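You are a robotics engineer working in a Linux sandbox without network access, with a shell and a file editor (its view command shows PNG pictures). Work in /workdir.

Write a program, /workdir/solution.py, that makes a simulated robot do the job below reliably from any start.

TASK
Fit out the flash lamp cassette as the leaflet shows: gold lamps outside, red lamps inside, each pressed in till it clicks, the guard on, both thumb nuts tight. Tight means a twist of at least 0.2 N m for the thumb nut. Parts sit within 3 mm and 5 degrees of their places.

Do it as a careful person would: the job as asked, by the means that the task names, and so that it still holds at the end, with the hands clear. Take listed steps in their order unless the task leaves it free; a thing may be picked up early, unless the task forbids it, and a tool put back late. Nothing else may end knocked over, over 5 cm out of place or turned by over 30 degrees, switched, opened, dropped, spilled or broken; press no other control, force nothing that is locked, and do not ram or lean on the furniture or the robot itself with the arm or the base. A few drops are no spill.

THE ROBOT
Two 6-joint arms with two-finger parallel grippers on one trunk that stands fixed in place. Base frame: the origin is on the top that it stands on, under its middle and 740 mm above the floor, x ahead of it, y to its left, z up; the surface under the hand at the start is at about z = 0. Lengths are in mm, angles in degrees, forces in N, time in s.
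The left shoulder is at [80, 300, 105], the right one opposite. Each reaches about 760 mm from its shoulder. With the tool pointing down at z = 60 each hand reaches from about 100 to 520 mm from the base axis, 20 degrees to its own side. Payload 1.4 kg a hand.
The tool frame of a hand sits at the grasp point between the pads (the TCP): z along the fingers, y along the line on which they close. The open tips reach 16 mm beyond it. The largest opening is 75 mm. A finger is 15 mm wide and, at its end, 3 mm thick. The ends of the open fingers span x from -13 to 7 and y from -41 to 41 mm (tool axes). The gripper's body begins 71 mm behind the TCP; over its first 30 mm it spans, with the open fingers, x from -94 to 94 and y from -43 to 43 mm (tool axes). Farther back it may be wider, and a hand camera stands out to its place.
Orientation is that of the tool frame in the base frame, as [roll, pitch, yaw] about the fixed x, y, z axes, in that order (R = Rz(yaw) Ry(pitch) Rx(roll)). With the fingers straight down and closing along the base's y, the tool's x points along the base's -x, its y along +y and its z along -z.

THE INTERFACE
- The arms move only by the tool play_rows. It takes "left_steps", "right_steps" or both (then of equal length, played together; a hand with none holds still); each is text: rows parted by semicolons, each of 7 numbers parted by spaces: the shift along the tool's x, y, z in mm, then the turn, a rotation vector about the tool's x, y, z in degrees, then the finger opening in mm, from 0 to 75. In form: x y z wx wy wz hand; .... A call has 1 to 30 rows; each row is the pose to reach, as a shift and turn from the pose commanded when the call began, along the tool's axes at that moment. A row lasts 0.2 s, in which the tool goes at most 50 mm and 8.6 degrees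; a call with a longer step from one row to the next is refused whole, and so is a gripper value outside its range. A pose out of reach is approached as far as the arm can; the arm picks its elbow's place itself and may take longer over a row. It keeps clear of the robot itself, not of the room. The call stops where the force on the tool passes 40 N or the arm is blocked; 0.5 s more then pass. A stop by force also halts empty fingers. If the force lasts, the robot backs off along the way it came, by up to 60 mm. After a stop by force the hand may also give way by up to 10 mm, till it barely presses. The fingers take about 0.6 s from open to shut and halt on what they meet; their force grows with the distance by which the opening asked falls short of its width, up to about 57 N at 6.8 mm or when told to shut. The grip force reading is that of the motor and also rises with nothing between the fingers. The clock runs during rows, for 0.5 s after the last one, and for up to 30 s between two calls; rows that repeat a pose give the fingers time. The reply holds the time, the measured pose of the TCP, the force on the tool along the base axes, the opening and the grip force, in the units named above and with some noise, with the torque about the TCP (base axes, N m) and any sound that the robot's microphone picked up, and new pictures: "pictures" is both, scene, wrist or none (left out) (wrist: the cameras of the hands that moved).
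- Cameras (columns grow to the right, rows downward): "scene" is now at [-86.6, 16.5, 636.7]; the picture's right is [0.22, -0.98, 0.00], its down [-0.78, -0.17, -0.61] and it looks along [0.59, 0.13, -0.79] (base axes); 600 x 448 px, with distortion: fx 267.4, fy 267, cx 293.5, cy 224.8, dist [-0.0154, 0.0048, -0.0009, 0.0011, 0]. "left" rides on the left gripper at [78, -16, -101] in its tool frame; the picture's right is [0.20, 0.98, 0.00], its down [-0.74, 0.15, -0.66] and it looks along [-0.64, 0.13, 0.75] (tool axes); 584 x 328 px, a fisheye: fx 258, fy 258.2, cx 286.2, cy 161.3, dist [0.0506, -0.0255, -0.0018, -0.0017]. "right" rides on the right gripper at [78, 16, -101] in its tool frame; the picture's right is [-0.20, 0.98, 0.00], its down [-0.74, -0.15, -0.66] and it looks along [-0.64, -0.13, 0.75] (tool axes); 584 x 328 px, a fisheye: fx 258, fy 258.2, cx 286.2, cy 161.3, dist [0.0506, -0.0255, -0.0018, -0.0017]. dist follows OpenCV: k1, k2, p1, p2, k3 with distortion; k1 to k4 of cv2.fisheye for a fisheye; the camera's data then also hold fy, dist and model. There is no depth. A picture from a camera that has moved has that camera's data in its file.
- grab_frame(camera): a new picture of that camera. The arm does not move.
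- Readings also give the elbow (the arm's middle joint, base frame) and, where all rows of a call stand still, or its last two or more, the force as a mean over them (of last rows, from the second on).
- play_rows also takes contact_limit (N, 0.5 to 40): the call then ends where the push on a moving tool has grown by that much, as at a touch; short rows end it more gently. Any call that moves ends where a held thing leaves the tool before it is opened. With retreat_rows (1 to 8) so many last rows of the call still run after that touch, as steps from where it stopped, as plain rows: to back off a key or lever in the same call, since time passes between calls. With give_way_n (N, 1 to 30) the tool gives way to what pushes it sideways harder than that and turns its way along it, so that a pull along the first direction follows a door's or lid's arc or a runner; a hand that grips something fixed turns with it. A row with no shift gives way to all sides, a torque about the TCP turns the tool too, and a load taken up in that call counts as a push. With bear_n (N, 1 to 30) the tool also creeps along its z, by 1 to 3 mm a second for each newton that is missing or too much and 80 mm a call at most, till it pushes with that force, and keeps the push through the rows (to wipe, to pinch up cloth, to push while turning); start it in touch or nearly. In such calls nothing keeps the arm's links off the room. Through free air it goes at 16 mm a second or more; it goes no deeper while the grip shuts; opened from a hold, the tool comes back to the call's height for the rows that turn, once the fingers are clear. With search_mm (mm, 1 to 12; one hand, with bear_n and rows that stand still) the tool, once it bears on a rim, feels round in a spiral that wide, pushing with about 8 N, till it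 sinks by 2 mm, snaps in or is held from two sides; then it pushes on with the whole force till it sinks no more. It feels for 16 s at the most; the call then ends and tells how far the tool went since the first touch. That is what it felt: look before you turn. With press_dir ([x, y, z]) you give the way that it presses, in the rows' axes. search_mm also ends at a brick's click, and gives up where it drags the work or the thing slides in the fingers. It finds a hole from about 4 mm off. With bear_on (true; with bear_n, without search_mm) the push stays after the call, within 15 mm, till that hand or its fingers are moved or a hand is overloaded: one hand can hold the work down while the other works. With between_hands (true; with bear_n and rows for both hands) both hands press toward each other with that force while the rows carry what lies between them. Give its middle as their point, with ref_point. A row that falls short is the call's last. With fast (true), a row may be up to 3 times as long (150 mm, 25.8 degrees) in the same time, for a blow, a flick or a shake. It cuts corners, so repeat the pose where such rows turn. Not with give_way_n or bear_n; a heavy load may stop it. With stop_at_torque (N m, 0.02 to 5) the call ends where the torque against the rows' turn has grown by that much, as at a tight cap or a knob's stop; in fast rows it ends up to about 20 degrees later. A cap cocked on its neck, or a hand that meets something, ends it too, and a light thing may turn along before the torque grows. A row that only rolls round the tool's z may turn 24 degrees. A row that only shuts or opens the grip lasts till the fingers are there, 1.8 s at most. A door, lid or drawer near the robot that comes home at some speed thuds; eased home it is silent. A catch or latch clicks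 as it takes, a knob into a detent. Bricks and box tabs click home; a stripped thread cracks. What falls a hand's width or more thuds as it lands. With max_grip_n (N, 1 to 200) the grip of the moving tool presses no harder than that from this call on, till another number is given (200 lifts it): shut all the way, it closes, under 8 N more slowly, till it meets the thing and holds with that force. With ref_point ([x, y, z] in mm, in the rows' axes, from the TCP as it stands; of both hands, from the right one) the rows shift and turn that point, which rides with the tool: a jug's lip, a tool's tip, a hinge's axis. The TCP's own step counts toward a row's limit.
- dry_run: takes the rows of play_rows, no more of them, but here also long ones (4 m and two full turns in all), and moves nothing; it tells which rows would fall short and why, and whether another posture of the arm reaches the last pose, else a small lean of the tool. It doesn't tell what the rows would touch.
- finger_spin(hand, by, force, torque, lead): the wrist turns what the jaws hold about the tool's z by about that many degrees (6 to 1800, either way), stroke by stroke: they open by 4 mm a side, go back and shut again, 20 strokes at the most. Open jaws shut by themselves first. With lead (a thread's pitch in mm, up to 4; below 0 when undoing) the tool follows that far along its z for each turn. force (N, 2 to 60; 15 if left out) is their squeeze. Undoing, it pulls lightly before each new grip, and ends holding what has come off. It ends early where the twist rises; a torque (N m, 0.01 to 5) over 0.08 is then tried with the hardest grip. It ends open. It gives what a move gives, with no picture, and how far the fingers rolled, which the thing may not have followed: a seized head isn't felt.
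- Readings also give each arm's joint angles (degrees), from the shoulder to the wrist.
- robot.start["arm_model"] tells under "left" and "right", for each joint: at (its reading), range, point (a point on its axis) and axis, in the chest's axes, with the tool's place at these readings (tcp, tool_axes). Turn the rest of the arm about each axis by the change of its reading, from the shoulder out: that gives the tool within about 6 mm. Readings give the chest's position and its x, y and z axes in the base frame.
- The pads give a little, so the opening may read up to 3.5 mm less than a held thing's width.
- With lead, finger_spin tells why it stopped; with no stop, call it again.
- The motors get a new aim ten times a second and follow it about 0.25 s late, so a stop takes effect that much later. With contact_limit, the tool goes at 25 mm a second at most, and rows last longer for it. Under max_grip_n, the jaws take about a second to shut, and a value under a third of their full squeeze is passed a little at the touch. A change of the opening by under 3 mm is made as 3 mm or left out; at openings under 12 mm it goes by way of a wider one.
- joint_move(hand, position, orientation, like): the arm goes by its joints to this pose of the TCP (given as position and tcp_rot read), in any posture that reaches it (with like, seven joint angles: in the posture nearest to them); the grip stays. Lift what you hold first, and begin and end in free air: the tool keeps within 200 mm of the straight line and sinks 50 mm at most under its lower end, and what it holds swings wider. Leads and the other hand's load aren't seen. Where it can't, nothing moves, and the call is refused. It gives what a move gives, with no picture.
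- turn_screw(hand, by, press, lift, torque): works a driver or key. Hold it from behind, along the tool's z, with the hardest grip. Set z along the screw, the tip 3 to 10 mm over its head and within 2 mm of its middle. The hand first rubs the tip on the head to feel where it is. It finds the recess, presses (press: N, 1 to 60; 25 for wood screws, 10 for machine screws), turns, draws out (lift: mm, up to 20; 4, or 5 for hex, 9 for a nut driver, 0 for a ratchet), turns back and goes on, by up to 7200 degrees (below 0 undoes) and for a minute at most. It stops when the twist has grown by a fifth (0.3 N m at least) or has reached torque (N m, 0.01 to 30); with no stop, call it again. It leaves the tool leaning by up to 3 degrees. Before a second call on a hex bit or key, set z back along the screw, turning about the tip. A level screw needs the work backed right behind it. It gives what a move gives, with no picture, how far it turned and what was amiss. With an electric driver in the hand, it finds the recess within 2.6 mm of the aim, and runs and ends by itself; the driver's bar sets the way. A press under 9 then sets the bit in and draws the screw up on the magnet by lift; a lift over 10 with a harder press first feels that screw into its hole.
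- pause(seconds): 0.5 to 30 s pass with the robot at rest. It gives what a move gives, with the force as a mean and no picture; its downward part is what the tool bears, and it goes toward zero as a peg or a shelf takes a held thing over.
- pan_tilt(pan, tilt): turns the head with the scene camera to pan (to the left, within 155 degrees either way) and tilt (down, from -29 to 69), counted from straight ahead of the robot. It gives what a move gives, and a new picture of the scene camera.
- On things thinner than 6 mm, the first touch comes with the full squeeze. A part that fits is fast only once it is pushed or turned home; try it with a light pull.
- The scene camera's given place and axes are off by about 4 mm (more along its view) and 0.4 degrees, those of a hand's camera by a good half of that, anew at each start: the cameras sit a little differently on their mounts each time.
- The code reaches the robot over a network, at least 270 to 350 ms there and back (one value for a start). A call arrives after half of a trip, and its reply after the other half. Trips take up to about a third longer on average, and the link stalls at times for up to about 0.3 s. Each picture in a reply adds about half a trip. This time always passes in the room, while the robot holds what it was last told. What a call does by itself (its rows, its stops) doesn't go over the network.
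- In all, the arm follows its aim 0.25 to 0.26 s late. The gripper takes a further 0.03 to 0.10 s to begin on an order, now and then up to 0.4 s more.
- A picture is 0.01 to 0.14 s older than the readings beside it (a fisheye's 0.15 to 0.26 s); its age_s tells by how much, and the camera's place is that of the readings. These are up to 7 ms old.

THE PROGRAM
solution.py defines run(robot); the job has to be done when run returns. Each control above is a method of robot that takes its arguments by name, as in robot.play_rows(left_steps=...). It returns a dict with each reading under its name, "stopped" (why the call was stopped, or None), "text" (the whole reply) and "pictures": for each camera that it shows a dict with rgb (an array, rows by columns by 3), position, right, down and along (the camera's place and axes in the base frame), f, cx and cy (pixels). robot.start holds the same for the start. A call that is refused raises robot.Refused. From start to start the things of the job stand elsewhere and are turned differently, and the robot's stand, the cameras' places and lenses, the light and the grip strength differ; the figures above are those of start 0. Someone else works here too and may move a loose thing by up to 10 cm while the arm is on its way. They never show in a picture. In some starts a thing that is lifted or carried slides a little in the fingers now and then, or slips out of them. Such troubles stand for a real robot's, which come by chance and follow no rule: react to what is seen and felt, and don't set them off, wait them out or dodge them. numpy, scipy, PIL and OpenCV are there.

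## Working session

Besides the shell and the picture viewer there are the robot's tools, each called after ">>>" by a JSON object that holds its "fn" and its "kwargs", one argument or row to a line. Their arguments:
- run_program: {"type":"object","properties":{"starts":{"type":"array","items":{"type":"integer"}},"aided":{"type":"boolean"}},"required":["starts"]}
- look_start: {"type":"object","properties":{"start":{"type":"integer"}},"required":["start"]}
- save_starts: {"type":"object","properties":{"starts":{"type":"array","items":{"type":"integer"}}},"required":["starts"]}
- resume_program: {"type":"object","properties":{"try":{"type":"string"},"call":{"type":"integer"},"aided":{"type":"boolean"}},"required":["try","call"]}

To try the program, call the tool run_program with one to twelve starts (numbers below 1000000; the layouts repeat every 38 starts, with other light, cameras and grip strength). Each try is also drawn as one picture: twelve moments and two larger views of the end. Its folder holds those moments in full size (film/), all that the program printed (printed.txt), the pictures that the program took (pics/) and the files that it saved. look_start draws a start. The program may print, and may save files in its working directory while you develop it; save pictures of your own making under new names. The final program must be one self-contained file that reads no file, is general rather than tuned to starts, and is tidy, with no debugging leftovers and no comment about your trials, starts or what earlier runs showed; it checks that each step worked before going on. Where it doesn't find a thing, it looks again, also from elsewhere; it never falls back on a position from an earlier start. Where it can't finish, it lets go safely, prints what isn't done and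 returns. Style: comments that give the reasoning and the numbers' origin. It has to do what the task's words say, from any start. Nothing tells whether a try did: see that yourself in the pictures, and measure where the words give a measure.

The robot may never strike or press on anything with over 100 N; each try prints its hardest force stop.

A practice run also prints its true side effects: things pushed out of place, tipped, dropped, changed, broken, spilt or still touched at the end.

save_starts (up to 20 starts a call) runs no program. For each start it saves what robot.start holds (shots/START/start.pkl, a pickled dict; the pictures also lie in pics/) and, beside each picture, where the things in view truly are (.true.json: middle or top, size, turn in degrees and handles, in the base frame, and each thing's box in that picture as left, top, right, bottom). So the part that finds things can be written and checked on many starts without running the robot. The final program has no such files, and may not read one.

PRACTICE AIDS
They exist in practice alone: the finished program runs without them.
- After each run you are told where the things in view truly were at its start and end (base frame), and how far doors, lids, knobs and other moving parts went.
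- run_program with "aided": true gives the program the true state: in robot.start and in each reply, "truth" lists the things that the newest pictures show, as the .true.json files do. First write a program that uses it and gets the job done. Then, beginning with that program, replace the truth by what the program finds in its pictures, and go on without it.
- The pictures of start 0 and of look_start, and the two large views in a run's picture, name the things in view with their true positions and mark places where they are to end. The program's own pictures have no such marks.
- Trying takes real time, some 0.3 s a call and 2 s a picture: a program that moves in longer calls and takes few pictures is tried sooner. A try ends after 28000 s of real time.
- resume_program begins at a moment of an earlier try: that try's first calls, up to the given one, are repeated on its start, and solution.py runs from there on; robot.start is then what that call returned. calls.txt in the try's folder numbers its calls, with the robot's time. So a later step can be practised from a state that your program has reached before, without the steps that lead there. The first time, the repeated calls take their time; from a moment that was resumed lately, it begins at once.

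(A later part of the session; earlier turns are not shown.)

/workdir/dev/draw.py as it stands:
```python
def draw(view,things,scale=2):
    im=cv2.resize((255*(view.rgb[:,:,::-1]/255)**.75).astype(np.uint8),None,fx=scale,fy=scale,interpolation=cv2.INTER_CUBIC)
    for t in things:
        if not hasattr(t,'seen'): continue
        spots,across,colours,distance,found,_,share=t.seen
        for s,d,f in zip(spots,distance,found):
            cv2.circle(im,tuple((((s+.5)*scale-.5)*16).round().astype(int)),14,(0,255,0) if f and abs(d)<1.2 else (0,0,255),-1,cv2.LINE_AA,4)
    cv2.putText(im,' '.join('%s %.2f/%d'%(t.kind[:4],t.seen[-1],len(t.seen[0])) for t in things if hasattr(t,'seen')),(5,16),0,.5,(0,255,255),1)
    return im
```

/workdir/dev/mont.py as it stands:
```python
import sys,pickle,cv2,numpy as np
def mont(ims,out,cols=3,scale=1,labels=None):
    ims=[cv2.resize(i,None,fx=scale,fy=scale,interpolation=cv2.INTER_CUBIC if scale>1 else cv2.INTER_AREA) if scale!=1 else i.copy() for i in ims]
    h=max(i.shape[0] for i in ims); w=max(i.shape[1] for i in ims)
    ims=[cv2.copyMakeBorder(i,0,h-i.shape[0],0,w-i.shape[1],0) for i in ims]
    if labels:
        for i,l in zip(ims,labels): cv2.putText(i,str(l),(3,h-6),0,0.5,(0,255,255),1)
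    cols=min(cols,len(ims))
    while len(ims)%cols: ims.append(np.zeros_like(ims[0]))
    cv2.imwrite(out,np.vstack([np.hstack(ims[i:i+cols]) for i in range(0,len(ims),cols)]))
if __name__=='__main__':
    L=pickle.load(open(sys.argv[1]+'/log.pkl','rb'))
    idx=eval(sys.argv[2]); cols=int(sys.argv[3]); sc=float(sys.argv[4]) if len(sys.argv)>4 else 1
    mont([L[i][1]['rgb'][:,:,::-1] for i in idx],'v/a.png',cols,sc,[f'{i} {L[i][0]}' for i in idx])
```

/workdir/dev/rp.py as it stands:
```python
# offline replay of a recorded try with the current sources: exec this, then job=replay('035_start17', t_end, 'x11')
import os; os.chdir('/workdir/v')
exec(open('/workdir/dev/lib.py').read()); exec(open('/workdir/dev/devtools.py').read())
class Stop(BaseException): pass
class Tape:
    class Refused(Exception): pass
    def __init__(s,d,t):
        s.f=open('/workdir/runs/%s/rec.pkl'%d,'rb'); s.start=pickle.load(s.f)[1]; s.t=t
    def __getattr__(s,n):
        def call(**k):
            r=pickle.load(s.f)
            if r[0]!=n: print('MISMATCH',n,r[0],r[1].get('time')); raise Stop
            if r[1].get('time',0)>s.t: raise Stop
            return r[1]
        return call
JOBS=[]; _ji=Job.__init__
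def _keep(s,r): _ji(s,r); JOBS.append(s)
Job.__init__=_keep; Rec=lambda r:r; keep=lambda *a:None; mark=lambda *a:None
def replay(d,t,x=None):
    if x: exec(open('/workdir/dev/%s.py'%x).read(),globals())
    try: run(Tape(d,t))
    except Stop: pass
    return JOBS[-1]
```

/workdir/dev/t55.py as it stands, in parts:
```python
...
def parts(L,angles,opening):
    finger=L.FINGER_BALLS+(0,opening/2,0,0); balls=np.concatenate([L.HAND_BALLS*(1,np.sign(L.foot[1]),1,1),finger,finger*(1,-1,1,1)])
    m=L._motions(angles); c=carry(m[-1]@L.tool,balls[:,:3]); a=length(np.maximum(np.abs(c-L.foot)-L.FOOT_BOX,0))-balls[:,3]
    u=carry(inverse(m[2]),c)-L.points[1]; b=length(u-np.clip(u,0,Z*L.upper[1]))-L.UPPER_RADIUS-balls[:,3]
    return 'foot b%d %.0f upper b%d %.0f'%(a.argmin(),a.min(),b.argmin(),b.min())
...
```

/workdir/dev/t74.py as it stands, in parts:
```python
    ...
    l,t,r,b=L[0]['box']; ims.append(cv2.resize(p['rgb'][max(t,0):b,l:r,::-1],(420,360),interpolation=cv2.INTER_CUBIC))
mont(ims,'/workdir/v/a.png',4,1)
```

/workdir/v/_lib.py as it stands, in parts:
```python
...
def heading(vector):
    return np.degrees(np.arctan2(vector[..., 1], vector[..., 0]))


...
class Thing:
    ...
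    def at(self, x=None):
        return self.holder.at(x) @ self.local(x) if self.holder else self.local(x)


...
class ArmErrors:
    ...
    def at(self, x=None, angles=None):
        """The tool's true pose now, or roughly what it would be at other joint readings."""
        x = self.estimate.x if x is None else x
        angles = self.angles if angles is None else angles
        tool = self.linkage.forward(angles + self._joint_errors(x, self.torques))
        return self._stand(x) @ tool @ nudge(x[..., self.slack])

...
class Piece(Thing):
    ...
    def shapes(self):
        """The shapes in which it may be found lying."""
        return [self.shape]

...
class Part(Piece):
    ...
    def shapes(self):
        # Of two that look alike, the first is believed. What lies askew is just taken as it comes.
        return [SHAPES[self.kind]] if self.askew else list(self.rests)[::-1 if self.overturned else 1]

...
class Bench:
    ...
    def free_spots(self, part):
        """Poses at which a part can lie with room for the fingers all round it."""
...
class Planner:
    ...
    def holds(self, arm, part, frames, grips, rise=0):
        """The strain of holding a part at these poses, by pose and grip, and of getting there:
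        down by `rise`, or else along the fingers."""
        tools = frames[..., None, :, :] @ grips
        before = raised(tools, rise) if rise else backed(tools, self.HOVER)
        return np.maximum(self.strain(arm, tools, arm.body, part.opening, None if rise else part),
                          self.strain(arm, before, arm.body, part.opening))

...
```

```bash
cd /workdir; cat src/d_* src/e_* src/f_* src/g_*
```

```text
# ---------------------------------------------------------------- an arm's geometry

class Linkage:
    """One arm as robot.start["arm_model"] gives it: base turn, three parallel pitch joints,
    wrist yaw and roll. (The model's third joint is locked.)"""

    JOINTS = [0, 1, 3, 4, 5, 6]
    SQUARE = np.array([0.0, 0, 90, 0, 90, 0])    # upper arm upright, all beyond it level
    # The controller keeps the hand off the arm's own foot and upper arm. To 5 mm, dry_run answers
    # as if it kept these balls off two slim boxes (half sizes). A ball is the tool's x, y, z and
    # a radius; on a finger, y counts from the inner face.
    HAND_BALLS = np.array([(88, -20, -138, 46), (71, -19, -119, 51), (-67, -4, -69, 85), (-43, 15, -163, 46)])
    FINGER_BALLS = np.array([(-3, 3, -22, 45), (-8, 14, -69, 48)])
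    FOOT_BOX, UPPER_BOX = (8, 80, 57), (18, 5, 137)

    def __init__(self, start, side):
        model, chest = start["arm_model"][side], np.array(start["chest position"], float)
        self.limits, self.at, self.points, axes = (
            np.array(model[key], float)[self.JOINTS] for key in ("range", "at", "point", "axis"))
        self.limits[2, 0] = 28      # the elbow is straight at 14 degrees and hard to steer near that
        self.points, self.axes = self.points + chest, unit(axes)
        self.tool = pose(model["tcp"] + chest, Rotation.from_matrix(np.array(model["tool_axes"]).T).as_matrix())
        # Restate the model in the square posture, where all axes lie along the base frame's.
        points, axes = self.joint_lines(self.SQUARE)
        tool = self.forward(self.SQUARE)
        self.at, self.points, self.axes = self.SQUARE, points, axes.round()
        self.tool = pose(tool[:3, 3], tool[:3, :3].round())
        self.senses = self.axes.sum(1)      # the two arms count some of their joints in opposite ways
        self.foot = points[0] * (1, 1, 0)
        self.points[:5, 1], self.points[4:, 2] = self.foot[1], points[3, 2]
        self.points[5], self.points[2, 0] = self.points[4], points[1, 0]
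        self.shoulder, self.upper, self.fore, self.link = np.diff(
            [self.foot, *self.points[1:5]], axis=0)[:, ::2]
        self.hand = (self.tool[:3, 3] - self.points[4]) @ self.tool[:3, :3]

    def _motions(self, angles):
        motions = [np.eye(4)]
        for point, axis, angle in zip(self.points, self.axes, np.moveaxis(angles - self.at, -1, 0)):
            motions.append(motions[-1] @ about(point, np.multiply.outer(angle, axis)))
        return motions

    def forward(self, angles):
        return self._motions(angles)[-1] @ self.tool

    def joint_lines(self, angles):
        motions = np.array(self._motions(angles)[:6])
        return (carry(motions, self.points[:, None])[:, 0],
                (motions[:, :3, :3] @ self.axes[..., None])[..., 0])

    def solve(self, tool):
        """Joint angles for tool poses, elbow up; not numbers where out of reach."""
        axes = tool[..., :3, :3]
        wrist = tool[..., :3, 3] - axes @ self.hand - self.foot
        out = unit(wrist * (1, 1, 0))
        fingers = axes[..., 2]
        swing = np.arcsin(np.clip((fingers * np.cross(Z, out)).sum(-1), -1, 1))
        dip = np.arctan2(-fingers[..., 2], (fingers * out).sum(-1))
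        ahead = length(wrist[..., :2]) - self.link[0] * np.cos(dip) - self.shoulder[0]
        above = wrist[..., 2] + self.link[0] * np.sin(dip) - self.shoulder[1]
        span, upper, fore = np.hypot(ahead, above), length(self.upper), length(self.fore)
        with np.errstate(invalid="ignore"):
            shoulder = np.arctan2(ahead, above) - np.arccos((upper ** 2 + span ** 2 - fore ** 2) / (2 * upper * span))
            elbow = np.arccos((span ** 2 - upper ** 2 - fore ** 2) / (2 * upper * fore))
        elbow = elbow + np.arctan2(self.fore[1], self.fore[0]) - np.pi / 2
        back = out * np.sin(dip)[..., None] + np.multiply.outer(np.cos(dip), Z)
        roll = np.arctan2((axes[..., 1] * back).sum(-1), -(axes[..., 0] * back).sum(-1))
        angles = np.stack([np.radians(heading(out)), shoulder, elbow, dip - shoulder - elbow, swing, roll], -1)
        return self.SQUARE + np.degrees(angles) * self.senses

    def room(self, angles):
        """Degrees left to the nearest joint limit."""
        return np.nan_to_num(np.minimum(angles - self.limits[:, 0], self.limits[:, 1] - angles).min(-1), nan=-99)

    def own_room(self, angles, opening):
        """Millimetres left between the hand and the arm's own foot and upper arm."""
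        finger = self.FINGER_BALLS + (0, opening / 2, 0, 0)
        balls = np.concatenate([self.HAND_BALLS * (1, np.sign(self.foot[1]), 1, 1), finger, finger * (1, -1, 1, 1)])
        motions = self._motions(angles)
        centres = carry(motions[-1] @ self.tool, balls[:, :3])
        beyond = [np.abs(centres - self.foot) - self.FOOT_BOX,
                  np.abs(carry(inverse(motions[2]), centres) - self.points[1:3].mean(0)) - self.UPPER_BOX]
        return (length(np.maximum(beyond, 0)).min(0) - balls[:, 3]).min(-1)

    def weight_torques(self, angles):
        """Rough torque of the links' weight about each joint in N m, to which the sag is proportional."""
        points, axes = self.joint_lines(angles)
        hand = carry(self.forward(angles), np.array([[-25, 0, -80]]))[0]
        masses = [(1, 1.4, points[1:3].mean(0)), (2, 1.0, points[2:4].mean(0)),
                  (3, 0.45, points[3:5].mean(0)), (4, 0.4, points[5]), (5, 0.75, hand)]
        return sum(np.where(np.arange(6) <= joint, (np.cross(at - points, -Z) * axes).sum(1), 0) * kg * 0.0098
                   for joint, kg, at in masses)


# ---------------------------------------------------------------- the filter

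class Filter:
    """Mean and covariance of all that is estimated, in blocks of numbers."""

    def __init__(self):
        self.x, self.cov = np.zeros(0), np.zeros((0, 0))

    def add(self, spread, mean=0.0):
        block = slice(len(self.x), len(self.x) + len(spread))
        self.x = np.append(self.x, np.broadcast_to(mean, len(spread)))
        self.cov = np.pad(self.cov, (0, len(spread)))
        self.loosen(block, spread)
        return block

    def loosen(self, block, spread, keep=1.0):
        """Keep a share of what is known of a block, and add new doubt."""
        self.x[block] *= keep
        self.cov[block] *= keep
        self.cov[:, block] *= keep
        self.cov[block, block] += np.diag(np.square(spread))

    def guesses(self, count):
        """The mean, and some other likely states."""
        values, vectors = np.linalg.eigh(self.cov)
        draws = np.random.default_rng(0).normal(size=(count, len(self.x)))
        return [self.x, *(self.x + draws @ (vectors * np.sqrt(np.abs(values))) @ vectors.T)]

    @staticmethod
    def linearise(function, x):
        """A pose that depends on the state, and how a change of the state nudges it."""
        poses = function(x + 0.01 * np.eye(len(x) + 1, len(x), -1))
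        return poses[0], gap(poses[0], poses[1:]).T / 0.01

    def solve(self, x, rows, misses):
        """One Gauss-Newton step from x: the state that best fits the prior and
        misses + rows @ change = 0 (unit noise), and its covariance."""
        information = rows.T @ rows
        cov = self.cov @ np.linalg.inv(np.eye(len(x)) + information @ self.cov)
        return self.x + cov @ (information @ (x - self.x) - rows.T @ misses), (cov + cov.T) / 2

    def learn(self, function, noise):
        """Take in that a function of the state has been found to be zero."""
        values = function(self.x + 0.01 * np.eye(len(self.x) + 1, len(self.x), -1)) / noise
        self.x, self.cov = self.solve(self.x, (values[None, 1:] - values[0]) / 0.01, values[:1])


class Thing:
    """A part and its estimated pose, on the table or riding on a holder (an arm or another part)."""

    def __init__(self, estimate, kind, shape=None):
        self.estimate, self.kind, self.shape = estimate, kind, shape or SHAPES[kind]
        self.block = estimate.add(np.zeros(6))
        self.frame = self.holder = self.pivot = None

    def put(self, frame, spread, holder=None, pivot=(0, 0, 0)):
        """Set its pose, in the holder's frame if it has one, and the doubt about that pose:
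        shifts along its own axes and turns about the pivot."""
        self.frame, self.holder, self.pivot = frame, holder, np.array(pivot)
        self.estimate.loosen(self.block, spread, keep=0)

    def doubt(self, spread):
        self.estimate.loosen(self.block, spread)

    def local(self, x=None):
        change = nudge((self.estimate.x if x is None else x)[..., self.block])
        return self.frame @ pose(self.pivot) @ change @ pose(-self.pivot)

    def at(self, x=None):
        return self.holder.at(x) @ self.local(x) if self.holder else self.local(x)


def visible_outline(view, thing, others, x):
    """The points of a thing's outline that the picture should show as colour edges:
    the points, their pixels, the outward directions there and the colour classes."""
    camera = view.camera(x)
    frame = inverse(camera) @ thing.at(x)
    eye = inverse(frame)[:3, 3]
    pixel = 1 / view.focal[0]
    points, outward, piece = thing.shape.outline(eye, 3 * pixel)
    outward = outward * (length(points - eye) * pixel)[:, None]     # now about a pixel long
    colours = thing.shape.colours[piece]
    probes = np.concatenate([points - 1.5 * outward, points + 2.5 * outward])
    depth, colour = thing.shape.hit(eye, probes)
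    for other in others:
        into = inverse(other.at(x)) @ thing.at(x)
        other_depth, other_colour = other.shape.hit(carry(into, eye[None])[0], carry(into, probes))
        colour, depth = np.where(other_depth < depth, other_colour, colour), np.minimum(other_depth, depth)
    (inner, outer), outer_depth = np.split(colour, 2), depth[len(points):]
    seen = (inner == colours) & (outer_depth > 0.98) & ((outer != colours) | np.isinf(outer_depth))
    spots = view.pixels(carry(frame, points))
    across = unit(view.pixels(carry(frame, points + outward)) - spots)
    # Seen at a slant, the outward direction is no longer square to the edge; make it so.
    along = unit(view.pixels(carry(frame, points + np.cross(unit(points - eye), outward))) - spots)
    across = unit(across - along * (across * along).sum(1, keepdims=True))
    if thing.kind != "finger":
        seen &= np.minimum(*(view.sample(view.usable, spots + 3 * side * across) for side in ENDS)) > 0.9
    return points[seen], spots[seen], across[seen], colours[seen]


def edge_rows(view, thing, points, across, x):
    """Where outline points fall in the picture at state x, and how a change of the state
    moves them across their edges."""
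    frame, by_state = Filter.linearise(lambda s: inverse(view.camera(s)) @ thing.at(s), x)
    spots = view.pixels(carry(frame @ nudge(0.01 * np.eye(7, 6, -1)), points))
    return spots[0], ((spots[1:] - spots[0]) * across).sum(2).T / 0.01 @ by_state


# A state that fits a picture, the share of each thing's outline that then lies on an edge,
# and how many more of its outline's points do so than do not.
Fit = namedtuple("Fit", "x cov shares votes")


def fit_outlines(estimate, view, things, scenery, hint=None):
    """Fit the things' outlines to a picture's edges; `scenery` may hide them. A `hint` is the first
    thing's pose in the camera's axes as a search found it; the fit then starts from there."""
    x = estimate.x.copy()
    for _ in range(0 if hint is None else 3):
        frame, by_state = estimate.linearise(lambda s: inverse(view.camera(s)) @ things[0].at(s), x)
        doubt = np.array([2, 2, 8, 3, 3, 2])    # a search tells x, y and yaw better than the rest
        x = estimate.solve(x, by_state / doubt[:, None], gap(hint, frame) / doubt)[0]
    shares, votes, cov = {}, {}, estimate.cov
    solids = [thing for thing in dict.fromkeys(things + scenery) if thing.kind != "finger"]
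    for most in (10, 6, 3, 2) if hint is None else (14, 10, 10, 6, 3, 2):
        pairs = []
        for thing in things:
            others = [other for other in solids if other is not thing]
            points, spots, across, colours = visible_outline(view, thing, others, x)
            rows = edge_rows(view, thing, points, across, x)[1]
            doubt = np.sqrt(np.maximum((rows @ estimate.cov * rows).sum(1), 0))
            distance, found = view.edges(spots, across, colours, np.minimum(2 + 2.5 * doubt, most))
            on_edge = (found & (np.abs(distance) < 1.2)).sum()
            shares[thing], votes[thing] = on_edge / max(len(found), 12), 2 * on_edge - len(found)
            targets = spots + across * distance[:, None]
            pairs.append((thing, *(values[found] for values in (points, across, targets, colours))))
            thing.seen = (spots, across, colours, distance, found, points, shares[thing])  # DEV
        for _ in range(2):
            tables = []
            for thing, points, across, targets, colours in pairs:
                spots, rows = edge_rows(view, thing, points, across, x)
                misses = ((spots - targets) * across).sum(1)
                # Neighbouring points err alike: a thing's points count as 30 good to 0.5 pixels.
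                # Far ones count less, as they may belong to some other edge.
                weight = 1 / (0.5 * np.sqrt(max(len(points) / 30, 1) * (1 + (3 * misses / most) ** 2)))
                table = np.column_stack([rows, misses]) * weight[:, None]
                # Blur and gloss swell or shrink all edges of one colour by some 0.4 pixels: discount that.
                for alike in (weight * (colours == colour) for colour in set(colours)):
                    common = (1 - 1 / np.sqrt(1 + 0.4 ** 2 * alike @ alike)) / (alike @ alike)
                    table -= common * np.outer(alike, alike @ table)
                tables.append(table)
            table = np.concatenate(tables)
            x, cov = estimate.solve(x, table[:, :-1], table[:, -1])
    return Fit(x, cov, shares, votes)


# ---------------------------------------------------------------- an arm

# The hand cameras' usual places in the tool's axes: shift and rotation vector.
MOUNTS = {"left": (78.27, -16.11, -100.57, -34.34, -27.97, 74.70),
          "right": (78.04, 16.29, -100.92, -29.51, -36.26, 96.82)}
SLACK = np.array([0.6, 0.6, 0.6, 0.15, 0.15, 0.15])     # what the error model leaves unexplained


class ArmErrors:
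    """Where an arm's tool and camera truly are, given its readings."""

    def __init__(self, start, side, estimate):
        self.side, self.estimate, self.linkage = side, estimate, Linkage(start, side)
        self.offsets = estimate.add([3, 3, 3, 4, 3, 3])
        self.sag = estimate.add([0, 0.04, 0.05, 0.3, 0.3, 0], [0, 0.05, 0.05, 0.45, 0.45, 0])   # degrees per N m
        self.lash = estimate.add([0.06], -0.1)      # the base joint's link trails its motor
        self.stand = estimate.add([8, 4, 3, 0.6, 0.8, 0])
        self.mount = estimate.add([2, 2, 2, 0.25, 0.25, 0.25])
        self.slack = estimate.add(SLACK)
        self.fingers = [Thing(estimate, "finger", FINGERS[end]) for end in ENDS]
        self.angles, self.table = None, TABLE_RGB

    def note(self, reply, command=None):
        """Take a reply's readings. The command tells which way the base joint is being drawn."""
        self.read = pose(reply[self.side + "_position"],
                         Rotation.from_euler("xyz", reply[self.side + "_tcp_rot"], degrees=True).as_matrix())
        self.width = reply[self.side + "_gripper_width"]
        angles = self.linkage.solve(self.read)
        lag = 0 if command is None else self.linkage.solve(command)[0] - angles[0]
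        self.pull = np.clip(np.nan_to_num(lag) / 0.15, -1, 1)
        if self.angles is not None:
            keep = np.exp(-length(angles - self.angles) / 60)
            self.estimate.loosen(self.slack, SLACK * np.sqrt(1 - keep ** 2), keep)
        self.angles, self.torques = angles, self.linkage.weight_torques(angles)
        for end, finger in zip(ENDS, self.fingers):
            finger.put(pose(Y * end * self.width / 2), np.zeros(6), self)

    def _stand(self, x):
        return pose(self.linkage.foot) @ nudge(x[..., self.stand]) @ pose(-self.linkage.foot)

    def _joint_errors(self, x, torques):
        return x[..., self.offsets] + x[..., self.sag] * torques + x[..., self.lash] * self.pull * np.eye(6)[0]

    def at(self, x=None, angles=None):
        """The tool's true pose now, or roughly what it would be at other joint readings."""
        x = self.estimate.x if x is None else x
        angles = self.angles if angles is None else angles
        tool = self.linkage.forward(angles + self._joint_errors(x, self.torques))
        return self._stand(x) @ tool @ nudge(x[..., self.slack])

    def foot(self):
        """Where the arm's column truly stands."""
        return self.linkage.foot + self.estimate.x[self.stand][:3]

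    def tips_height(self, x=None):
        return carry(self.at(x), finger_tips(self.width))[..., 2].min(-1)

    def camera(self, x):
        return self.at(x) @ nudge(MOUNTS[self.side]) @ nudge(x[..., self.mount])

    def view(self, picture):
        x = self.estimate.x
        into_camera = inverse(self.camera(x))
        view = View(picture, self.camera, x, [(f.shape, into_camera @ f.at()) for f in self.fingers], self.table)
        self.table = view.table
        self.estimate.loosen(self.slack, SLACK / 4)
        return view


class Arm(ArmErrors):
    """Moves one arm to true poses."""

    ROW_MM, ROW_DEGREES, MOST_ROWS = 45.0, 8.0, 30      # a little inside play_rows' limits
    STIFFNESS = np.array([1.4, 1.4, 1.4, 0.17, 0.17, 0.17])     # N m per degree, from force and joint readings

    def __init__(self, robot, side, estimate):
        super().__init__(robot.start, side, estimate)
        self.robot, self.opening = robot, 75.0
        self.note(robot.start)
        self.command, self.reply = self.read, robot.start
        self.load, self.plan, self.clicks = None, None, 0
        # The hand's corners in the tool's axes: those of the gripper's body and of the camera's case.
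        self.body = np.concatenate([grid((-94, -45, 5), (-43, 43), [-71]),
                                    carry(nudge(MOUNTS[side]), grid((-21, 21), (-21, 21), (-23, 0)))])
        # Joint angles from which the base can turn freely, high over all that lies on the table.
        self.cruise = self.linkage.solve(hand_pose(self.linkage.foot + (300, 0, 135), 0, 10))

    def angles_for(self, tool):
        """The joint readings at which the tool truly is at this pose."""
        x = self.estimate.x
        angles = self.linkage.solve(inverse(self._stand(x)) @ tool)
        if np.isnan(angles).any():
            raise Trouble(f"a pose is out of the {self.side} arm's reach")
        angles -= x[self.offsets] + x[self.sag] * self.linkage.weight_torques(angles)
        keep = np.exp(-length(angles - self.angles) / 60)
        finer = self.linkage.solve(self.linkage.forward(angles) @ inverse(nudge(keep * x[self.slack])))
        return np.where(np.isnan(finer).any(), angles, finer)

    def aim(self, tool):
        """The read pose to command for a true pose."""
        return self.linkage.forward(self.angles_for(tool))

    def postures(self, tools):
        """The true and, roughly, the read joint angles at these poses. Both count where room is
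        short: the controller's limits go by the readings, while stops and bodies do not."""
        x = self.estimate.x
        angles = self.linkage.solve(inverse(self._stand(x)) @ tools)
        return np.array([angles, angles - x[self.offsets]])

    def room(self, tools):
        return self.linkage.room(self.postures(tools)).min(0)

    def own_room(self, tools, opening):
        true, read = self.linkage.own_room(self.postures(tools), opening)
        return np.minimum(true + 10, read)      # the controller keeps at least that much to spare

    def _rows(self, poses):
        rows = gap(self.command, np.array(poses))
        for before, turned in zip(rows[:, 3:], rows[1:, 3:]):
            if length(turned - before) > 180:       # past half a turn, it has to go on growing
                turned -= 360 * unit(turned)
        return {self.side + "_steps": "; ".join(
            " ".join(f"{value:.2f}" for value in (*row, self.opening)) for row in rows)}

    def first_short(self, poses):
        """The number of the first read pose that the controller would not reach, or None."""
        short = re.search(r"fall short: row (\d+)", self.robot.dry_run(**self._rows(poses))["text"])
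        return short and int(short[1]) - 1

    def play(self, poses, opening=None, look=False, free=True, may_stop=False, **options):
        """Play read poses as rows, and give the last reply.

        Rows count from the commanded pose, which is not reported. While the tool is `free`,
        we take that pose to lie most of the way to the reading: then the next move also undoes
        most of this one's lag. In touch, that would only make it push harder each time."""
        self.opening = self.opening if opening is None else opening
        for first in range(0, len(poses), self.MOST_ROWS):
            part = poses[first:first + self.MOST_ROWS]
            last = first + self.MOST_ROWS >= len(poses)
            self.reply = self.robot.play_rows(
                pictures="wrist" if look and last else "none", **self._rows(part), **options)
            self.note(self.reply, part[-1])
            lag = gap(self.read, part[-1])
            short = "out of reach" in self.reply["text"] and (length(lag[:3]) > 10 or length(lag[3:]) > 4)
            mishap = self.reply["stopped"] or (free and short and "short of its goal")
            trust = 0.0 if mishap else 0.3 if last and free else 1.0
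            self.command = self.read @ nudge(trust * lag)
            self.clicks += "snap" in str(self.reply.get("heard"))
            trace(self, len(part), options)  # DEV
            if mishap:
                break
        if self.load and (self.width < self.load.width - 4 or "left the tool" in (self.reply["stopped"] or "")):
            part, self.load = self.load, None
            part.lose()
            raise Trouble(f"the {part.name} has slipped out of the fingers")
        if mishap and not may_stop:
            raise Trouble(f"the {self.side} arm was {mishap}")
        return self.reply

    def rows_along(self, poses, speed):
        """Rows that follow a finely given path, as fast as allowed, easing in and out."""
        steps = gap(poses[:-1], poses[1:])
        cost = np.cumsum(np.maximum(length(steps[:, :3]) / self.ROW_MM, length(steps[:, 3:]) / self.ROW_DEGREES))
        pace = np.r_[0.5, np.ones(int(cost[-1] / speed)), 0.5]
        marks = np.cumsum(pace) / pace.sum() * cost[-1]
        places = np.interp(marks, np.r_[0, cost], np.arange(len(poses)))
        before = np.minimum(places.astype(int), len(steps) - 1)
        return list(poses[before] @ nudge(steps[before] * (places - before)[:, None]))

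    def arrive(self, rows, settle=False, **options):
        """Play rows and come to rest. Friction holds the joints up to half a degree short.
        To `settle`, a fading shake lets them creep to the command, to about 0.5 mm at the tool."""
        shake = 0.6 * np.linspace(1, 0.15, 8) * np.resize([1, -1], 8)
        shaken = self.linkage.forward(self.linkage.solve(rows[-1]) + np.outer(shake, [1, 1, -1, 1, 1, 1]))
        return self.play(rows + list(shaken) * settle + [rows[-1]] * 2, **options)

    def slide(self, tool, speed=0.5, **options):
        """Go in a straight line."""
        steps = np.linspace(0, 1, 12)[:, None] * gap(self.command, self.aim(tool))
        return self.arrive(self.rows_along(self.command @ nudge(steps), speed), **options)

    def joint_path(self, postures):
        postures = [self.angles, *postures]
        return np.concatenate([np.linspace(a, b, 25) for a, b in zip(postures, postures[1:])])

    def swing(self, postures, **options):
        """Go by the joints through the postures."""
        poses = self.linkage.forward(self.joint_path(postures))
        poses[0] = self.command
        return self.arrive(self.rows_along(poses, 1.0), **options)

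    def stay(self, rows=3, **options):
        return self.play([self.command] * rows, free=False, **options)

    def push(self, touch, start, end, **options):
        """Go from one downward force to another. `touch` is the command that barely touches.

        Each joint is a spring, so each is wound by its share of the force. A command that only went
        deeper would bend the soft wrist and pry sideways; this one also unwinds to a known pose."""
        angles = self.linkage.solve(touch)
        points, axes = self.linkage.joint_lines(angles)
        levers = (np.cross(touch[:3, 3] - points, -Z) * axes).sum(1) / 1000
        forces = np.linspace(start, end, int(abs(end - start) / 4) + 2)[1:]
        rows = self.linkage.forward(angles + np.outer(forces, levers / self.STIFFNESS))
        return self.arrive(list(rows), free=False, **options)

    def twist(self):
        """The torque in N m against a clockwise turn. It is taken about the tool's z, where the
        roll joint alone bears it: the other joints' friction would swamp it."""
        return -float(np.array(self.reply[self.side + "_torque"]) @ self.read[:3, 2])

    def picture(self):
        """The hand camera's view, from the last reply if that has one."""
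        pictures = self.reply.get("pictures") or {}
        if self.side not in pictures:
            pictures = self.robot.grab_frame(camera=self.side)["pictures"]
        return self.view(pictures[self.side])
```

```bash
cd /workdir; cat dev/devtools.py dev/x11.py dev/lib.py; sed -n 215,262p runs/035_start17/log.txt | cut -c1-200
```

```text
import pickle, time, os
np.set_printoptions(precision=1, suppress=True, linewidth=220)
_LOG = open('log.txt', 'w', buffering=1); _N = [0]
NAMES = {'red': 'quartz lamp', 'gold': 'quartz lamp', 'guard': 'lamp guard', 'nut': 'thumb nut', 'cassette': 'lamp cassette'}
def log(*a): print(*a, file=_LOG)
def trace(arm, n, options):
    s = arm.side; T = arm.at(); reply = arm.reply
    opts = {k: v for k, v in options.items() if not k.endswith('_steps') and k != 'press_dir'}
    log('  [%6.1f] %s %2d' % (reply['time'], s[0], n), T[:3, 3], 'F', np.array(reply.get(s + '_mean force', reply[s + '_force'])), 'w %.1f g %.0f tw %.2f' % (arm.width, reply[s + '_grasp_force'], arm.twist()), opts or '', (reply['stopped'] or '')[:90], reply.get('heard') or '', reply['text'].partition('as far as the arm can:')[2].split('\n')[0][:110])
def logplan(part, plan):
    if plan is NO_PLAN: return log('NO PLAN')
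    if not part.upright or part.askew: return log('PLAN', part.kind, plan.arm.side, 'RELAY', 'cost %.1f' % plan.cost, 'TOPPLED', (plan.source @ plan.grip)[:3, 2], (plan.target @ plan.grip)[:3, 2], plan.source[:2, 3], '->', plan.target[:2, 3])
    g = np.where((part.grips == plan.grip).all((1, 2)))[0][0]
    log('PLAN', part.kind, plan.arm.side, 'home' if plan.home else 'RELAY', 'cost %.1f' % plan.cost, {k: float(getattr(part, k)[g]) for k in ('_pitch', '_roll', '_back') if hasattr(part, k)}, plan.source[:2, 3], '->', plan.target[:2, 3], plan.sweep)
def true_things(reply, name):
    T = reply.get('truth')
    T = T['things'] if isinstance(T, dict) and 'things' in T else T
    if isinstance(T, dict): T = [t for v in T.values() for t in (v['things'] if isinstance(v, dict) else v)]
    return [t for t in (T or []) if t['name'] == name]
def keep(job, arm, view, things, tag=''):
    im = cv2.resize((255 * (view.rgb[:, :, ::-1] / 255) ** .75).astype(np.uint8), None, fx=2, fy=2, interpolation=cv2.INTER_CUBIC)
    for t in things:
        if not hasattr(t, 'seen'): continue
        spots, across, colours, distance, found, _, share = t.seen
        for s, d, f in zip(spots, distance, found):
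            cv2.circle(im, tuple((((s + .5) * 2 - .5) * 16).round().astype(int)), 14, (0, 255, 0) if f and abs(d) < 1.2 else (0, 0, 255), -1, cv2.LINE_AA, 4)
    text = '%03d %s ' % (_N[0], tag) + ' '.join('%s %.2f/%d' % (t.kind[:4], t.seen[-1], len(t.seen[0])) for t in things if hasattr(t, 'seen'))
    cv2.putText(im, text, (5, im.shape[0] - 10), 0, .8, (0, 255, 255), 2)
    cv2.imwrite('k%03d.jpg' % _N[0], im, [cv2.IMWRITE_JPEG_QUALITY, 80]); _N[0] += 1
    errs = []
    C = true_things(arm.reply, 'lamp cassette') or true_things(job.robot.start, 'lamp cassette')
    for t in things:
        L = true_things(arm.reply, NAMES.get(t.kind))
        if L:
            mid = carry(t.at(), np.array([[0, 0, {'cassette': 27, 'guard': 10, 'nut': 9}.get(t.kind, 0)]]))[0]
            u = min(L, key=lambda u: length(np.array(u['centre']) - mid)); c = np.array(u['centre'])
            if t.kind == 'cassette' or not t.holder: errs.append('%s %s/%d/%d err %s' % (t.kind[:4], c.astype(int), u['yaw'], u['tilt'], mid - c) if len(things) == 1 else '')
            else:
                ce = job.cassette.at(); ct = job.cassette.alike(flat_pose(*C[0]['centre'][:2], 0, C[0]['yaw'])); a, b = carry(inverse(ce), mid[None])[0], carry(inverse(ct), c[None])[0]
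                errs.append('%s in cass %s tilt %d err %s' % (t.kind[:4], b, u['tilt'], a - b))
    log('  pic', text, '|', ' '.join(errs))
    for t in things:
        if hasattr(t, 'seen'): del t.seen
def mark(view, piece, scenery): fit_outlines(piece.estimate, view, [piece], scenery)
_OPS = open('ops.pkl', 'wb'); _DEPTH = [0]; _THINGS = []
def _enc(v):
    if isinstance(v, Thing): return ('thing', v.block.start)
    if isinstance(v, ArmErrors): return ('arm', v.side)
    if callable(v) and hasattr(v, '__self__'): return ('tips', v.__self__.side)
    if isinstance(v, list): return [_enc(u) for u in v]
    if isinstance(v, dict) and 'time' in v: return ('reply', v['time'])
    return None if isinstance(v, (Job, Filter)) else v
def note_op(name, *a, **k): pickle.dump((name, [_enc(v) for v in a], k), _OPS); _OPS.flush()
def _wrap(cls, name):
    f = getattr(cls, name)
    def g(*a, **k):
        if not _DEPTH[0]: note_op(cls.__name__ + '.' + name, *a, **k)
        _DEPTH[0] += 1
        try: return f(*a, **k)
        finally: _DEPTH[0] -= 1
    setattr(cls, name, g)
for _c, _n in ((Job, '__init__'), (ArmErrors, 'note'), (Filter, 'loosen'), (Filter, 'learn'), (Thing, 'put'), (Thing, 'doubt'), (Job, 'see'), (Job, 'find')):
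    if _n == '__init__':
        _init = Job.__init__
        def _quiet(s, r): _DEPTH[0] += 1; _init(s, r); _DEPTH[0] -= 1
        Job.__init__ = _quiet
    else: _wrap(_c, _n)
class Rec:
    """Records all replies; after resume_program it first replays those of the try named in REPLAY."""
    def __init__(s, robot):
        s.r, s.Refused, s.start, s.old = robot, robot.Refused, robot.start, []
        s.out = open('rec.pkl', 'wb')
        if robot.start['time'] > 0.5:
            f = open(REPLAY, 'rb'); s.start = pickle.load(f)[1]
            while True:
                try: rec = pickle.load(f)
                except EOFError: break
                if rec[1].get('time', 0) > robot.start['time'] + .05: break
                s.old.append(rec)
            log('replaying', len(s.old))
        pickle.dump(('start', s.start), s.out)
    def __getattr__(s, name):
        def call(**k):
            if s.old:
                n, reply = s.old.pop(0)[:2]
                if n != name: log('REPLAY MISMATCH', n, name)
                if not s.old: log('--- live from here')
            else: reply = getattr(s.r, name)(**k)
            pickle.dump((name, dict(reply), k), s.out); s.out.flush(); return reply
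        return call


def run(robot):
    robot = Rec(robot)
    job = Job(robot); job.prepare(); rng = np.random.default_rng(int(robot.start['right_position'][2] * 10))
    def drop(part, dx, dy, yaw, z=85):
        while True:
            plan = job.fetch(part); job.rise(plan.arm); arm = plan.arm
            if plan.home: break
            job.lay_down(part, arm, plan.target @ plan.grip)
        s = part.seat(); out = unit((arm.linkage.foot - s[:3, 3]) * (1, 1, 0))
        goal = flat_pose(*(s[:2, 3] + dx * out[:2] + dy * np.cross(Z, out)[:2]), 85, heading(s[:3, 0]) + yaw) @ inverse(part.local())
        job.travel(arm, job.planner.near(arm, goal), look=True)
        if z < 85: job.watch(arm, part); job.hold_over(part, arm, (part.rim + 10) * Z)
        arm.load = None; part.lose(); arm.stay(opening=part.opening); arm.stay(look=True); arm.stay(look=True); job.rise(arm)
        log('DROPPED', part.kind, np.array([dx, dy, yaw, z]), 'at', part.at()[:2, 3], [(u['centre'], u['yaw'], u['tilt']) for u in true_things(arm.reply, NAMES[part.kind])], 'time', arm.reply['time'])
    def overturn(part):
        part.overturned = True
        plan = job.fetch(part); job.rise(plan.arm); job.lay_down(part, plan.arm, plan.target @ plan.grip); part.lose()
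        fp = job.find_part
        def swapped(arm, p, mislaid):
            r = fp(arm, p, mislaid); i = p.shapes.index(p.shape); log('SWAP', i)
            if i in (1, 2): p.shape = p.shapes[3 - i]
            return r
        job.find_part = swapped; see = job.see
        job.see = lambda arm, things, least=.5: see(arm, things, .3)
        plan = job.fetch(part); job.find_part, job.see = fp, see
        job.rise(plan.arm); job.lay_down(part, plan.arm, plan.target @ plan.grip); part.lose(); log('OVERTURNED')
    u = rng.uniform
    ways = [None, (u(0, 40), u(-30, 30), u(-25, 25)), (0, 0, 0, 40), (u(110, 170), u(-60, 60), u(-40, 40)), (u(20, 80), u(-40, 40), rng.choice([-1, 1]) * u(35, 70)),
            (u(0, 110), u(-40, 40), u(-20, 20)), None, (u(0, 50), u(-25, 25), 0)]
    ways[1:5] = [ways[i] for i in 1 + rng.permutation(4)]
    for part, way in zip(job.parts, ways):
        if part is job.parts[0]:
            try: overturn(part)
            except job.mishaps as t: log('OVERTURN FAILED', t)
        if way:
            try: drop(part, *way)
            except job.mishaps as t: log('DROP FAILED', t)
        tries = [0]; fetch = job.fetch
        def counted(p):
            if tries[0] >= 2: raise SystemError('gave up')
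            try: return fetch(p)
            except Trouble: tries[0] += 1; raise
        job.fetch = counted; job.bench.unseen_spots = lambda f=Bench.unseen_spots: f(job.bench)[:3 if part.kind in job.bench.mislaid else 99]
        try: job.fit(part)
        except (SystemError, Trouble): log('STOPPED'); job.back_out(part); break
        job.fetch = fetch; log('DONE', part.name)
    job.make_way()
import glob,pickle,json,sys,time
sys.path.insert(0,'/workdir/dev')
_src=''.join(open(f).read() for f in sorted(glob.glob('/workdir/src/[a-y]_*.py')))
open('/workdir/v/_lib.py','w').write(_src)
exec(compile(_src,'/workdir/v/_lib.py','exec'))
from mont import mont
np.set_printoptions(precision=2,suppress=True,linewidth=220)
def shot(s): return pickle.load(open(f'/workdir/shots/{s}/start.pkl','rb'))
def truth(s):
    t={}
    for c in ['scene','left','right']:
        for th in json.load(open(f'/workdir/shots/{s}/pics/000_{c}.true.json'))['things']: t[(th['name'],tuple(th['centre']))]=th
    return list(t.values())
def given(p): return pose(p['position'],Rotation.from_matrix(np.array([p['right'],p['down'],p['along']]).T).as_matrix())
exec(open('/workdir/dev/draw.py').read())
  [ 304.4] r  4 [204.1 -45.6  34.2] F [-0.4 -2.3  0.9] w 11.0 g 51 tw 0.05    
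  [ 306.3] r  5 [204. -46.  33.] F [-0.3 -1.2  9.4] w 11.0 g 51 tw -0.00    
  [ 307.7] r  3 [204.1 -46.1  32.6] F [ 0.1 -0.3 12.2] w 11.0 g 51 tw 0.03    
  [ 309.2] r  3 [205.4 -46.9  31.5] F [ 0.7  0.8 16.1] w 11.0 g 51 tw -0.00   snap 
  [ 311.3] r  6 [204.8 -46.1  32.6] F [-0.4 -0.6  0.8] w 11.0 g 51 tw 0.02    
clicked 1 at 15
  [ 313.0] r  3 [204.3 -46.4  32.2] F [0.6 0.5 0.9] w 30.0 g 0 tw -0.02    
  [ 314.9] r  5 [200.8 -47.1  55.2] F [ 0.  -0.4 -1.6] w 30.0 g 0 tw 0.05    
  [ 316.6] r  4 [200.8 -47.7  92.5] F [-0.5 -0.1 -1.9] w 30.0 g 0 tw -0.01    
DONE red lamp
  [ 320.9] r 17 [ 233.3 -541.3  134.8] F [ 0.1 -0.  -0.6] w 30.0 g 0 tw -0.04    
stock: cassette 0.86 [264. -43.] leaflet 1.00 [604. 122.]
   gold 0.83 450,-308 gold 0.81 504,7 guard 0.97 432,349 guard 0.76 408,358 nut 1.00 222,385 nut 0.97 162,115 nut 0.83 510,319 red 0.81 417,-308 red 0.75 660,-251
  [ 327.0] r 12 [ 402.4 -206.4   99.6] F [-3.7 -0.3 -1.2] w 74.5 g 0 tw 0.02    
find red 0.98 shape 2 146
  pic 039 find red 0.98/152 | red [ 403 -308    8]/-92/90 err [-0.9  6.9  1. ]
  [ 329.4] r  3 [ 402.6 -207.2   99.7] F [1.3 0.2 0.6] w 30.0 g 0 tw 0.01    
NO PLAN
  [ 339.5] r 22 [ 591.5 -350.2   88.4] F [-5.1  1.  -1.7] w 74.9 g 0 tw -0.01    
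find red 1.00 shape 0 103
  pic 040 find red 0.99/103 | red [ 641 -254    9]/-113/0 err [-3.5 13.4 -0. ]
  [ 341.8] r  3 [ 592.2 -350.3   89.5] F [-1.8  0.3 -0.6] w 30.4 g 0 tw -0.00    
PLAN red right home cost 0.6 {'_pitch': 20.0, '_roll': -12.0, '_back': 42.0} [ 637.5 -240.6] -> [253.1 -80.9] 0.0
  [ 346.0] r 13 [ 611.2 -291.9   43.1] F [-2.2  0.2 -0.5] w 30.4 g 0 tw -0.01    
  pic 041 see red 0.94/147 | red [ 641 -254    9]/-113/0 err [-3.6 14.  -0. ]
  [ 349.7] r 13 [ 618.8 -285.    20.2] F [-0.3  0.4  1.4] w 30.4 g 0 tw -0.00    
  [ 351.4] r  3 [ 619.6 -285.1   19.5] F [ 1.6 -0.4  1.2] w 11.0 g 51 tw -0.02    
  tips at 0.0
  pic 042 see red 0.93/83 | red [ 644 -255    9]/-114/0 err [-4.5 14.4  0. ]
  [ 353.5] r  5 [ 609.7 -288.8   34.1] F [ 2.7  0.1 -0.8] w 11.0 g 51 tw 0.00    
  [ 355.4] r  5 [ 600.1 -289.1   94.7] F [ 1.7  0.2 -1.2] w 11.0 g 51 tw 0.03    
  [ 360.1] r 19 [ 208.9 -127.9   95.8] F [1.  2.1 0.7] w 11.0 g 51 tw -0.02    
  [ 362.0] r  3 [ 209.2 -129.    96.7] F [-0.1  0.9  0.2] w 30.0 g 0 tw -0.02    
  [ 363.4] r  3 [ 209.2 -129.1   96.7] F [0.  0.5 0.1] w 30.0 g 0 tw -0.01    
  [ 365.1] r  3 [ 209.2 -129.1   96.7] F [-0.1  0.6 -0.2] w 30.0 g 0 tw -0.02    
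  [ 367.1] r  5 [ 199.3 -130.4  116.7] F [-0.1 -0.5 -1.5] w 30.0 g 0 tw 0.01    
  [ 368.8] r  4 [ 198.9 -130.1  117.4] F [1.3 1.1 0.7] w 30.0 g 0 tw 0.06    
DROPPED red [19.2 14.8 23.2 85. ] at [ 253.6 -107.4] [([434.0, -305.0, 9.0], -87.0, 0), ([403.0, -308.0, 8.0], -92.0, 90), ([259.0, -47.0, 24.0], 2.0, 0), ([261.0, -112.0, 33.0], -153.0, 6), ([488.0, 
  [ 373.7] r 15 [ 232.5 -541.3  131.1] F [-1.6  2.9 -1.9] w 30.0 g 0 tw 0.05    
  [ 379.2] l 23 [ 142.8 -123.   138.4] F [-0.6  3.6 -1.8] w 74.9 g 0 tw -0.00    
  pic 043 see cass 0.75/396 | cass [259 -47  27]/-178/0 err [-8.2  3.8 -0.2]
find red 0.99 shape 0 115
find red 0.99 shape 0 115
find red 0.98 shape 0 113
find red 0.70 shape 0 43
find red 0.09 shape 0 -45
find red 0.98 shape 0 114
find red 0.00 shape 0 -62
```

```bash
cd /workdir; cat > dev/t80.py <<'E'
exec(open('/workdir/dev/rp.py').read())
job=replay('035_start17', 329.0, 'x11')
part=job.parts[1]; pl=job.planner
print(part.at(), part.shapes.index(part.shape), part.askew, pl.shunned)
rest=part.rests[part.shape]
spots=job.bench.free_spots(part); print('spots',len(spots))
takes={arm: pl.holds(arm, part, part.at()@rest.turns, rest.grips) for arm in job.arms}
for a in takes: print(a.side, takes[a])
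frames=spots[:,None]@part.turns
for a in job.arms:
    lv=pl.holds(a,part,frames,rest.releases); print(a.side, np.isfinite(lv).any((1,2)).sum(), lv.min((0,1)))
print(spots[:,:2,3], heading(spots[:,:3,0]))
b=job.bench
cv2.imwrite('/workdir/v/a.png', cv2.resize((b.bare*255).astype(np.uint8)[::-1,::-1],None,fx=3,fy=3,interpolation=0))
E
OMP_NUM_THREADS=1 python3 dev/t80.py 2>&1 | tail -70
```

```text
Trying again: the red lamp has not clicked in.
[[   0.    -1.     0.   402.1]
 [   1.     0.    -0.  -301.1]
 [   0.     0.     1.     9. ]
 [   0.     0.     0.     1. ]] 2 False [(<__main__.Arm object at 0x7fbc1b957890>, array([[  -0.2,    1. ,    0. ,  396. ],
       [   1. ,    0.2,   -0.2, -319.3],
       [  -0.2,   -0. ,   -1. ,   17.5],
       [   0. ,    0. ,    0. ,    1. ]]), 0.5)]
spots 587
left [[inf inf inf inf inf inf inf inf inf inf inf inf inf inf inf inf inf inf inf inf inf inf inf inf inf inf inf inf inf inf inf inf inf inf inf inf]]
right [[inf inf inf inf inf inf inf inf inf inf inf inf inf inf inf inf inf inf inf inf inf inf inf inf inf inf inf inf inf inf inf inf inf inf inf inf]]
left 284 [0. 0. 0. 0. 0. 0. 0. 0. 0. 0. 0. 0. 0. 0. 0. 0. 0. 0. 0. 0. 0. 0. 0. 0. 0. 0. 0. 0. 0. 0. 0. 0. 0. 0. 0. 0.]
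right 516 [0. 0. 0. 0. 0. 0. 0. 0. 0. 0. 0. 0. 0. 0. 0. 0. 0. 0. 0. 0. 0. 0. 0. 0. 0. 0. 0. 0. 0. 0. 0. 0. 0. 0. 0. 0.]
[[140. 160.]
 [140. 160.]
 [140. 160.]
 ...
 [460. 140.]
 [460. 160.]
 [460. 160.]] [ 15.  30.  45.  15.  30.  45.  60.  30.  45.  60.  75.  60.  75.  15.  15.  30.  45.  30.  45.  45.  60.  60.  75.  15.  30.  15.  45.  45.  60. 120. 105. 120. 105. 120. 105. 120.  15. 105. 120. 105.  45. 120. 105.
 120. 105. 120. 135. 105. 120. 135.  90. 105. 120. 135.  90. 105. 120. 135. 135. 150. 165.   0.  15. 135.  90. 105. 120. 135.  90. 105. 120. 135.  90. 105.  60.  60. 105. 120. 105. 120. 135.  90. 105. 120. 135.  90.
 105. 120. 135. 150.  90. 105. 120. 135. 150.  75.  90. 105. 120. 135. 150. 165. 120. 135. 150. 165.   0.  15. 150. 165.   0.  15.  30. 165.   0.  15. 165.   0. 150. 165.   0. 135. 150. 165.   0. 105. 120. 135. 150.
 165.  90. 105. 120. 135. 150. 165.  90. 105. 120. 135. 150.  75. 120.  75.  60. 105. 120. 135.  90. 105. 120. 135.  75.  90. 105. 120. 135. 150.  75.  90. 105. 120. 135. 150.  75.  90. 105. 120. 135. 150. 165.  60.
  75.  90. 105. 120. 135. 150. 165.   0.  15.  45.  60.  75. 120. 135. 150. 165.   0.  15.  30.  45. 135. 150. 165.   0.  15.  30. 165.   0.  15. 165.   0. 165. 150. 165.   0. 135. 150. 165. 105. 120. 135. 150. 165.
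 120. 135. 150. 165.  75.  75.  75.  90. 105. 120. 135. 150.  75.  90. 105. 120. 135. 150.  60.  75.  90. 105. 120. 135. 150. 165.  60.  75.  90. 105. 120. 135. 150. 165.   0.  15.  45.  60.  75.  90. 105. 120. 135.
 150. 165.   0.  15.  30.  45.  60.  75.  90. 105. 120. 135. 150. 165.   0.  15.  30.  45.  60.  75. 120. 135. 150. 165.   0.  15.  30.  45. 135. 150. 165.   0.  15.  30. 150. 165.   0.  15. 165.   0. 165. 150. 165.
   0. 135. 150. 165. 135. 150. 165. 150.  75.  75.  60.  75.  90. 105. 120. 135. 150. 165.  45.  60.  75.  90. 105. 120. 135. 150. 165.   0.  15.  45.  60.  75.  90. 105. 120. 135. 150. 165.   0.  15.  30.  45.  60.
  75.  90. 105. 120. 135. 150. 165.   0.  15.  30.  45.  60.  75.  90. 105. 120. 135. 150. 165.   0.  15.  30.  45.  60.  75.  90. 105. 120. 135. 150. 165.   0.  15.  30.  45.  60.  75. 105. 120. 135. 150. 165.   0.
  15.  30.  45. 135. 150. 165.   0.  15.  30. 150. 165.   0.  15. 165.   0. 165.   0. 150. 165.   0. 135. 150. 165. 135. 150. 165.  75.  75.  75.  45.  60.  75.  90. 105. 120. 135. 150.  45.  60.  75.  90. 105. 120.
 135.  45.  60.  75.  90. 105. 120. 135.  45.  60.  75.  90. 105. 120. 135.  45.  60.  75.  90. 105. 120. 135.  45.  60.  75.  90. 105. 120. 135.  45.  60.  75. 105. 120. 135.  45. 135.   0.   0.  15. 165.   0. 150.
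 165. 150. 165. 150. 165.  60.  75.  90. 105. 120. 135.  60.  75.  90. 105. 120. 135.  60.  75.  90. 105. 120.  60.  75.  90. 105. 120.  60.  75.  90. 105. 120.  60.  75.  90. 105. 120.  60.  75. 105. 120.   0. 165.
   0.  15. 165.   0. 150. 165. 150. 165. 165.  75.  90. 105. 120. 135.  75.  90. 105. 120.  75.  90. 105. 120.  75.  90. 105.  75.  90. 105.  75.  90. 105.  75. 105.   0.  15.   0. 150. 165. 150. 165.  90. 105. 120.
  90. 105.  90. 105.  90. 105.  90.  90.  75.   0. 165.  90.  90.  90.  90.  90.  90.  15.   0. 165.  15.   0.  15.   0. 165.  15.   0. 165.]
```

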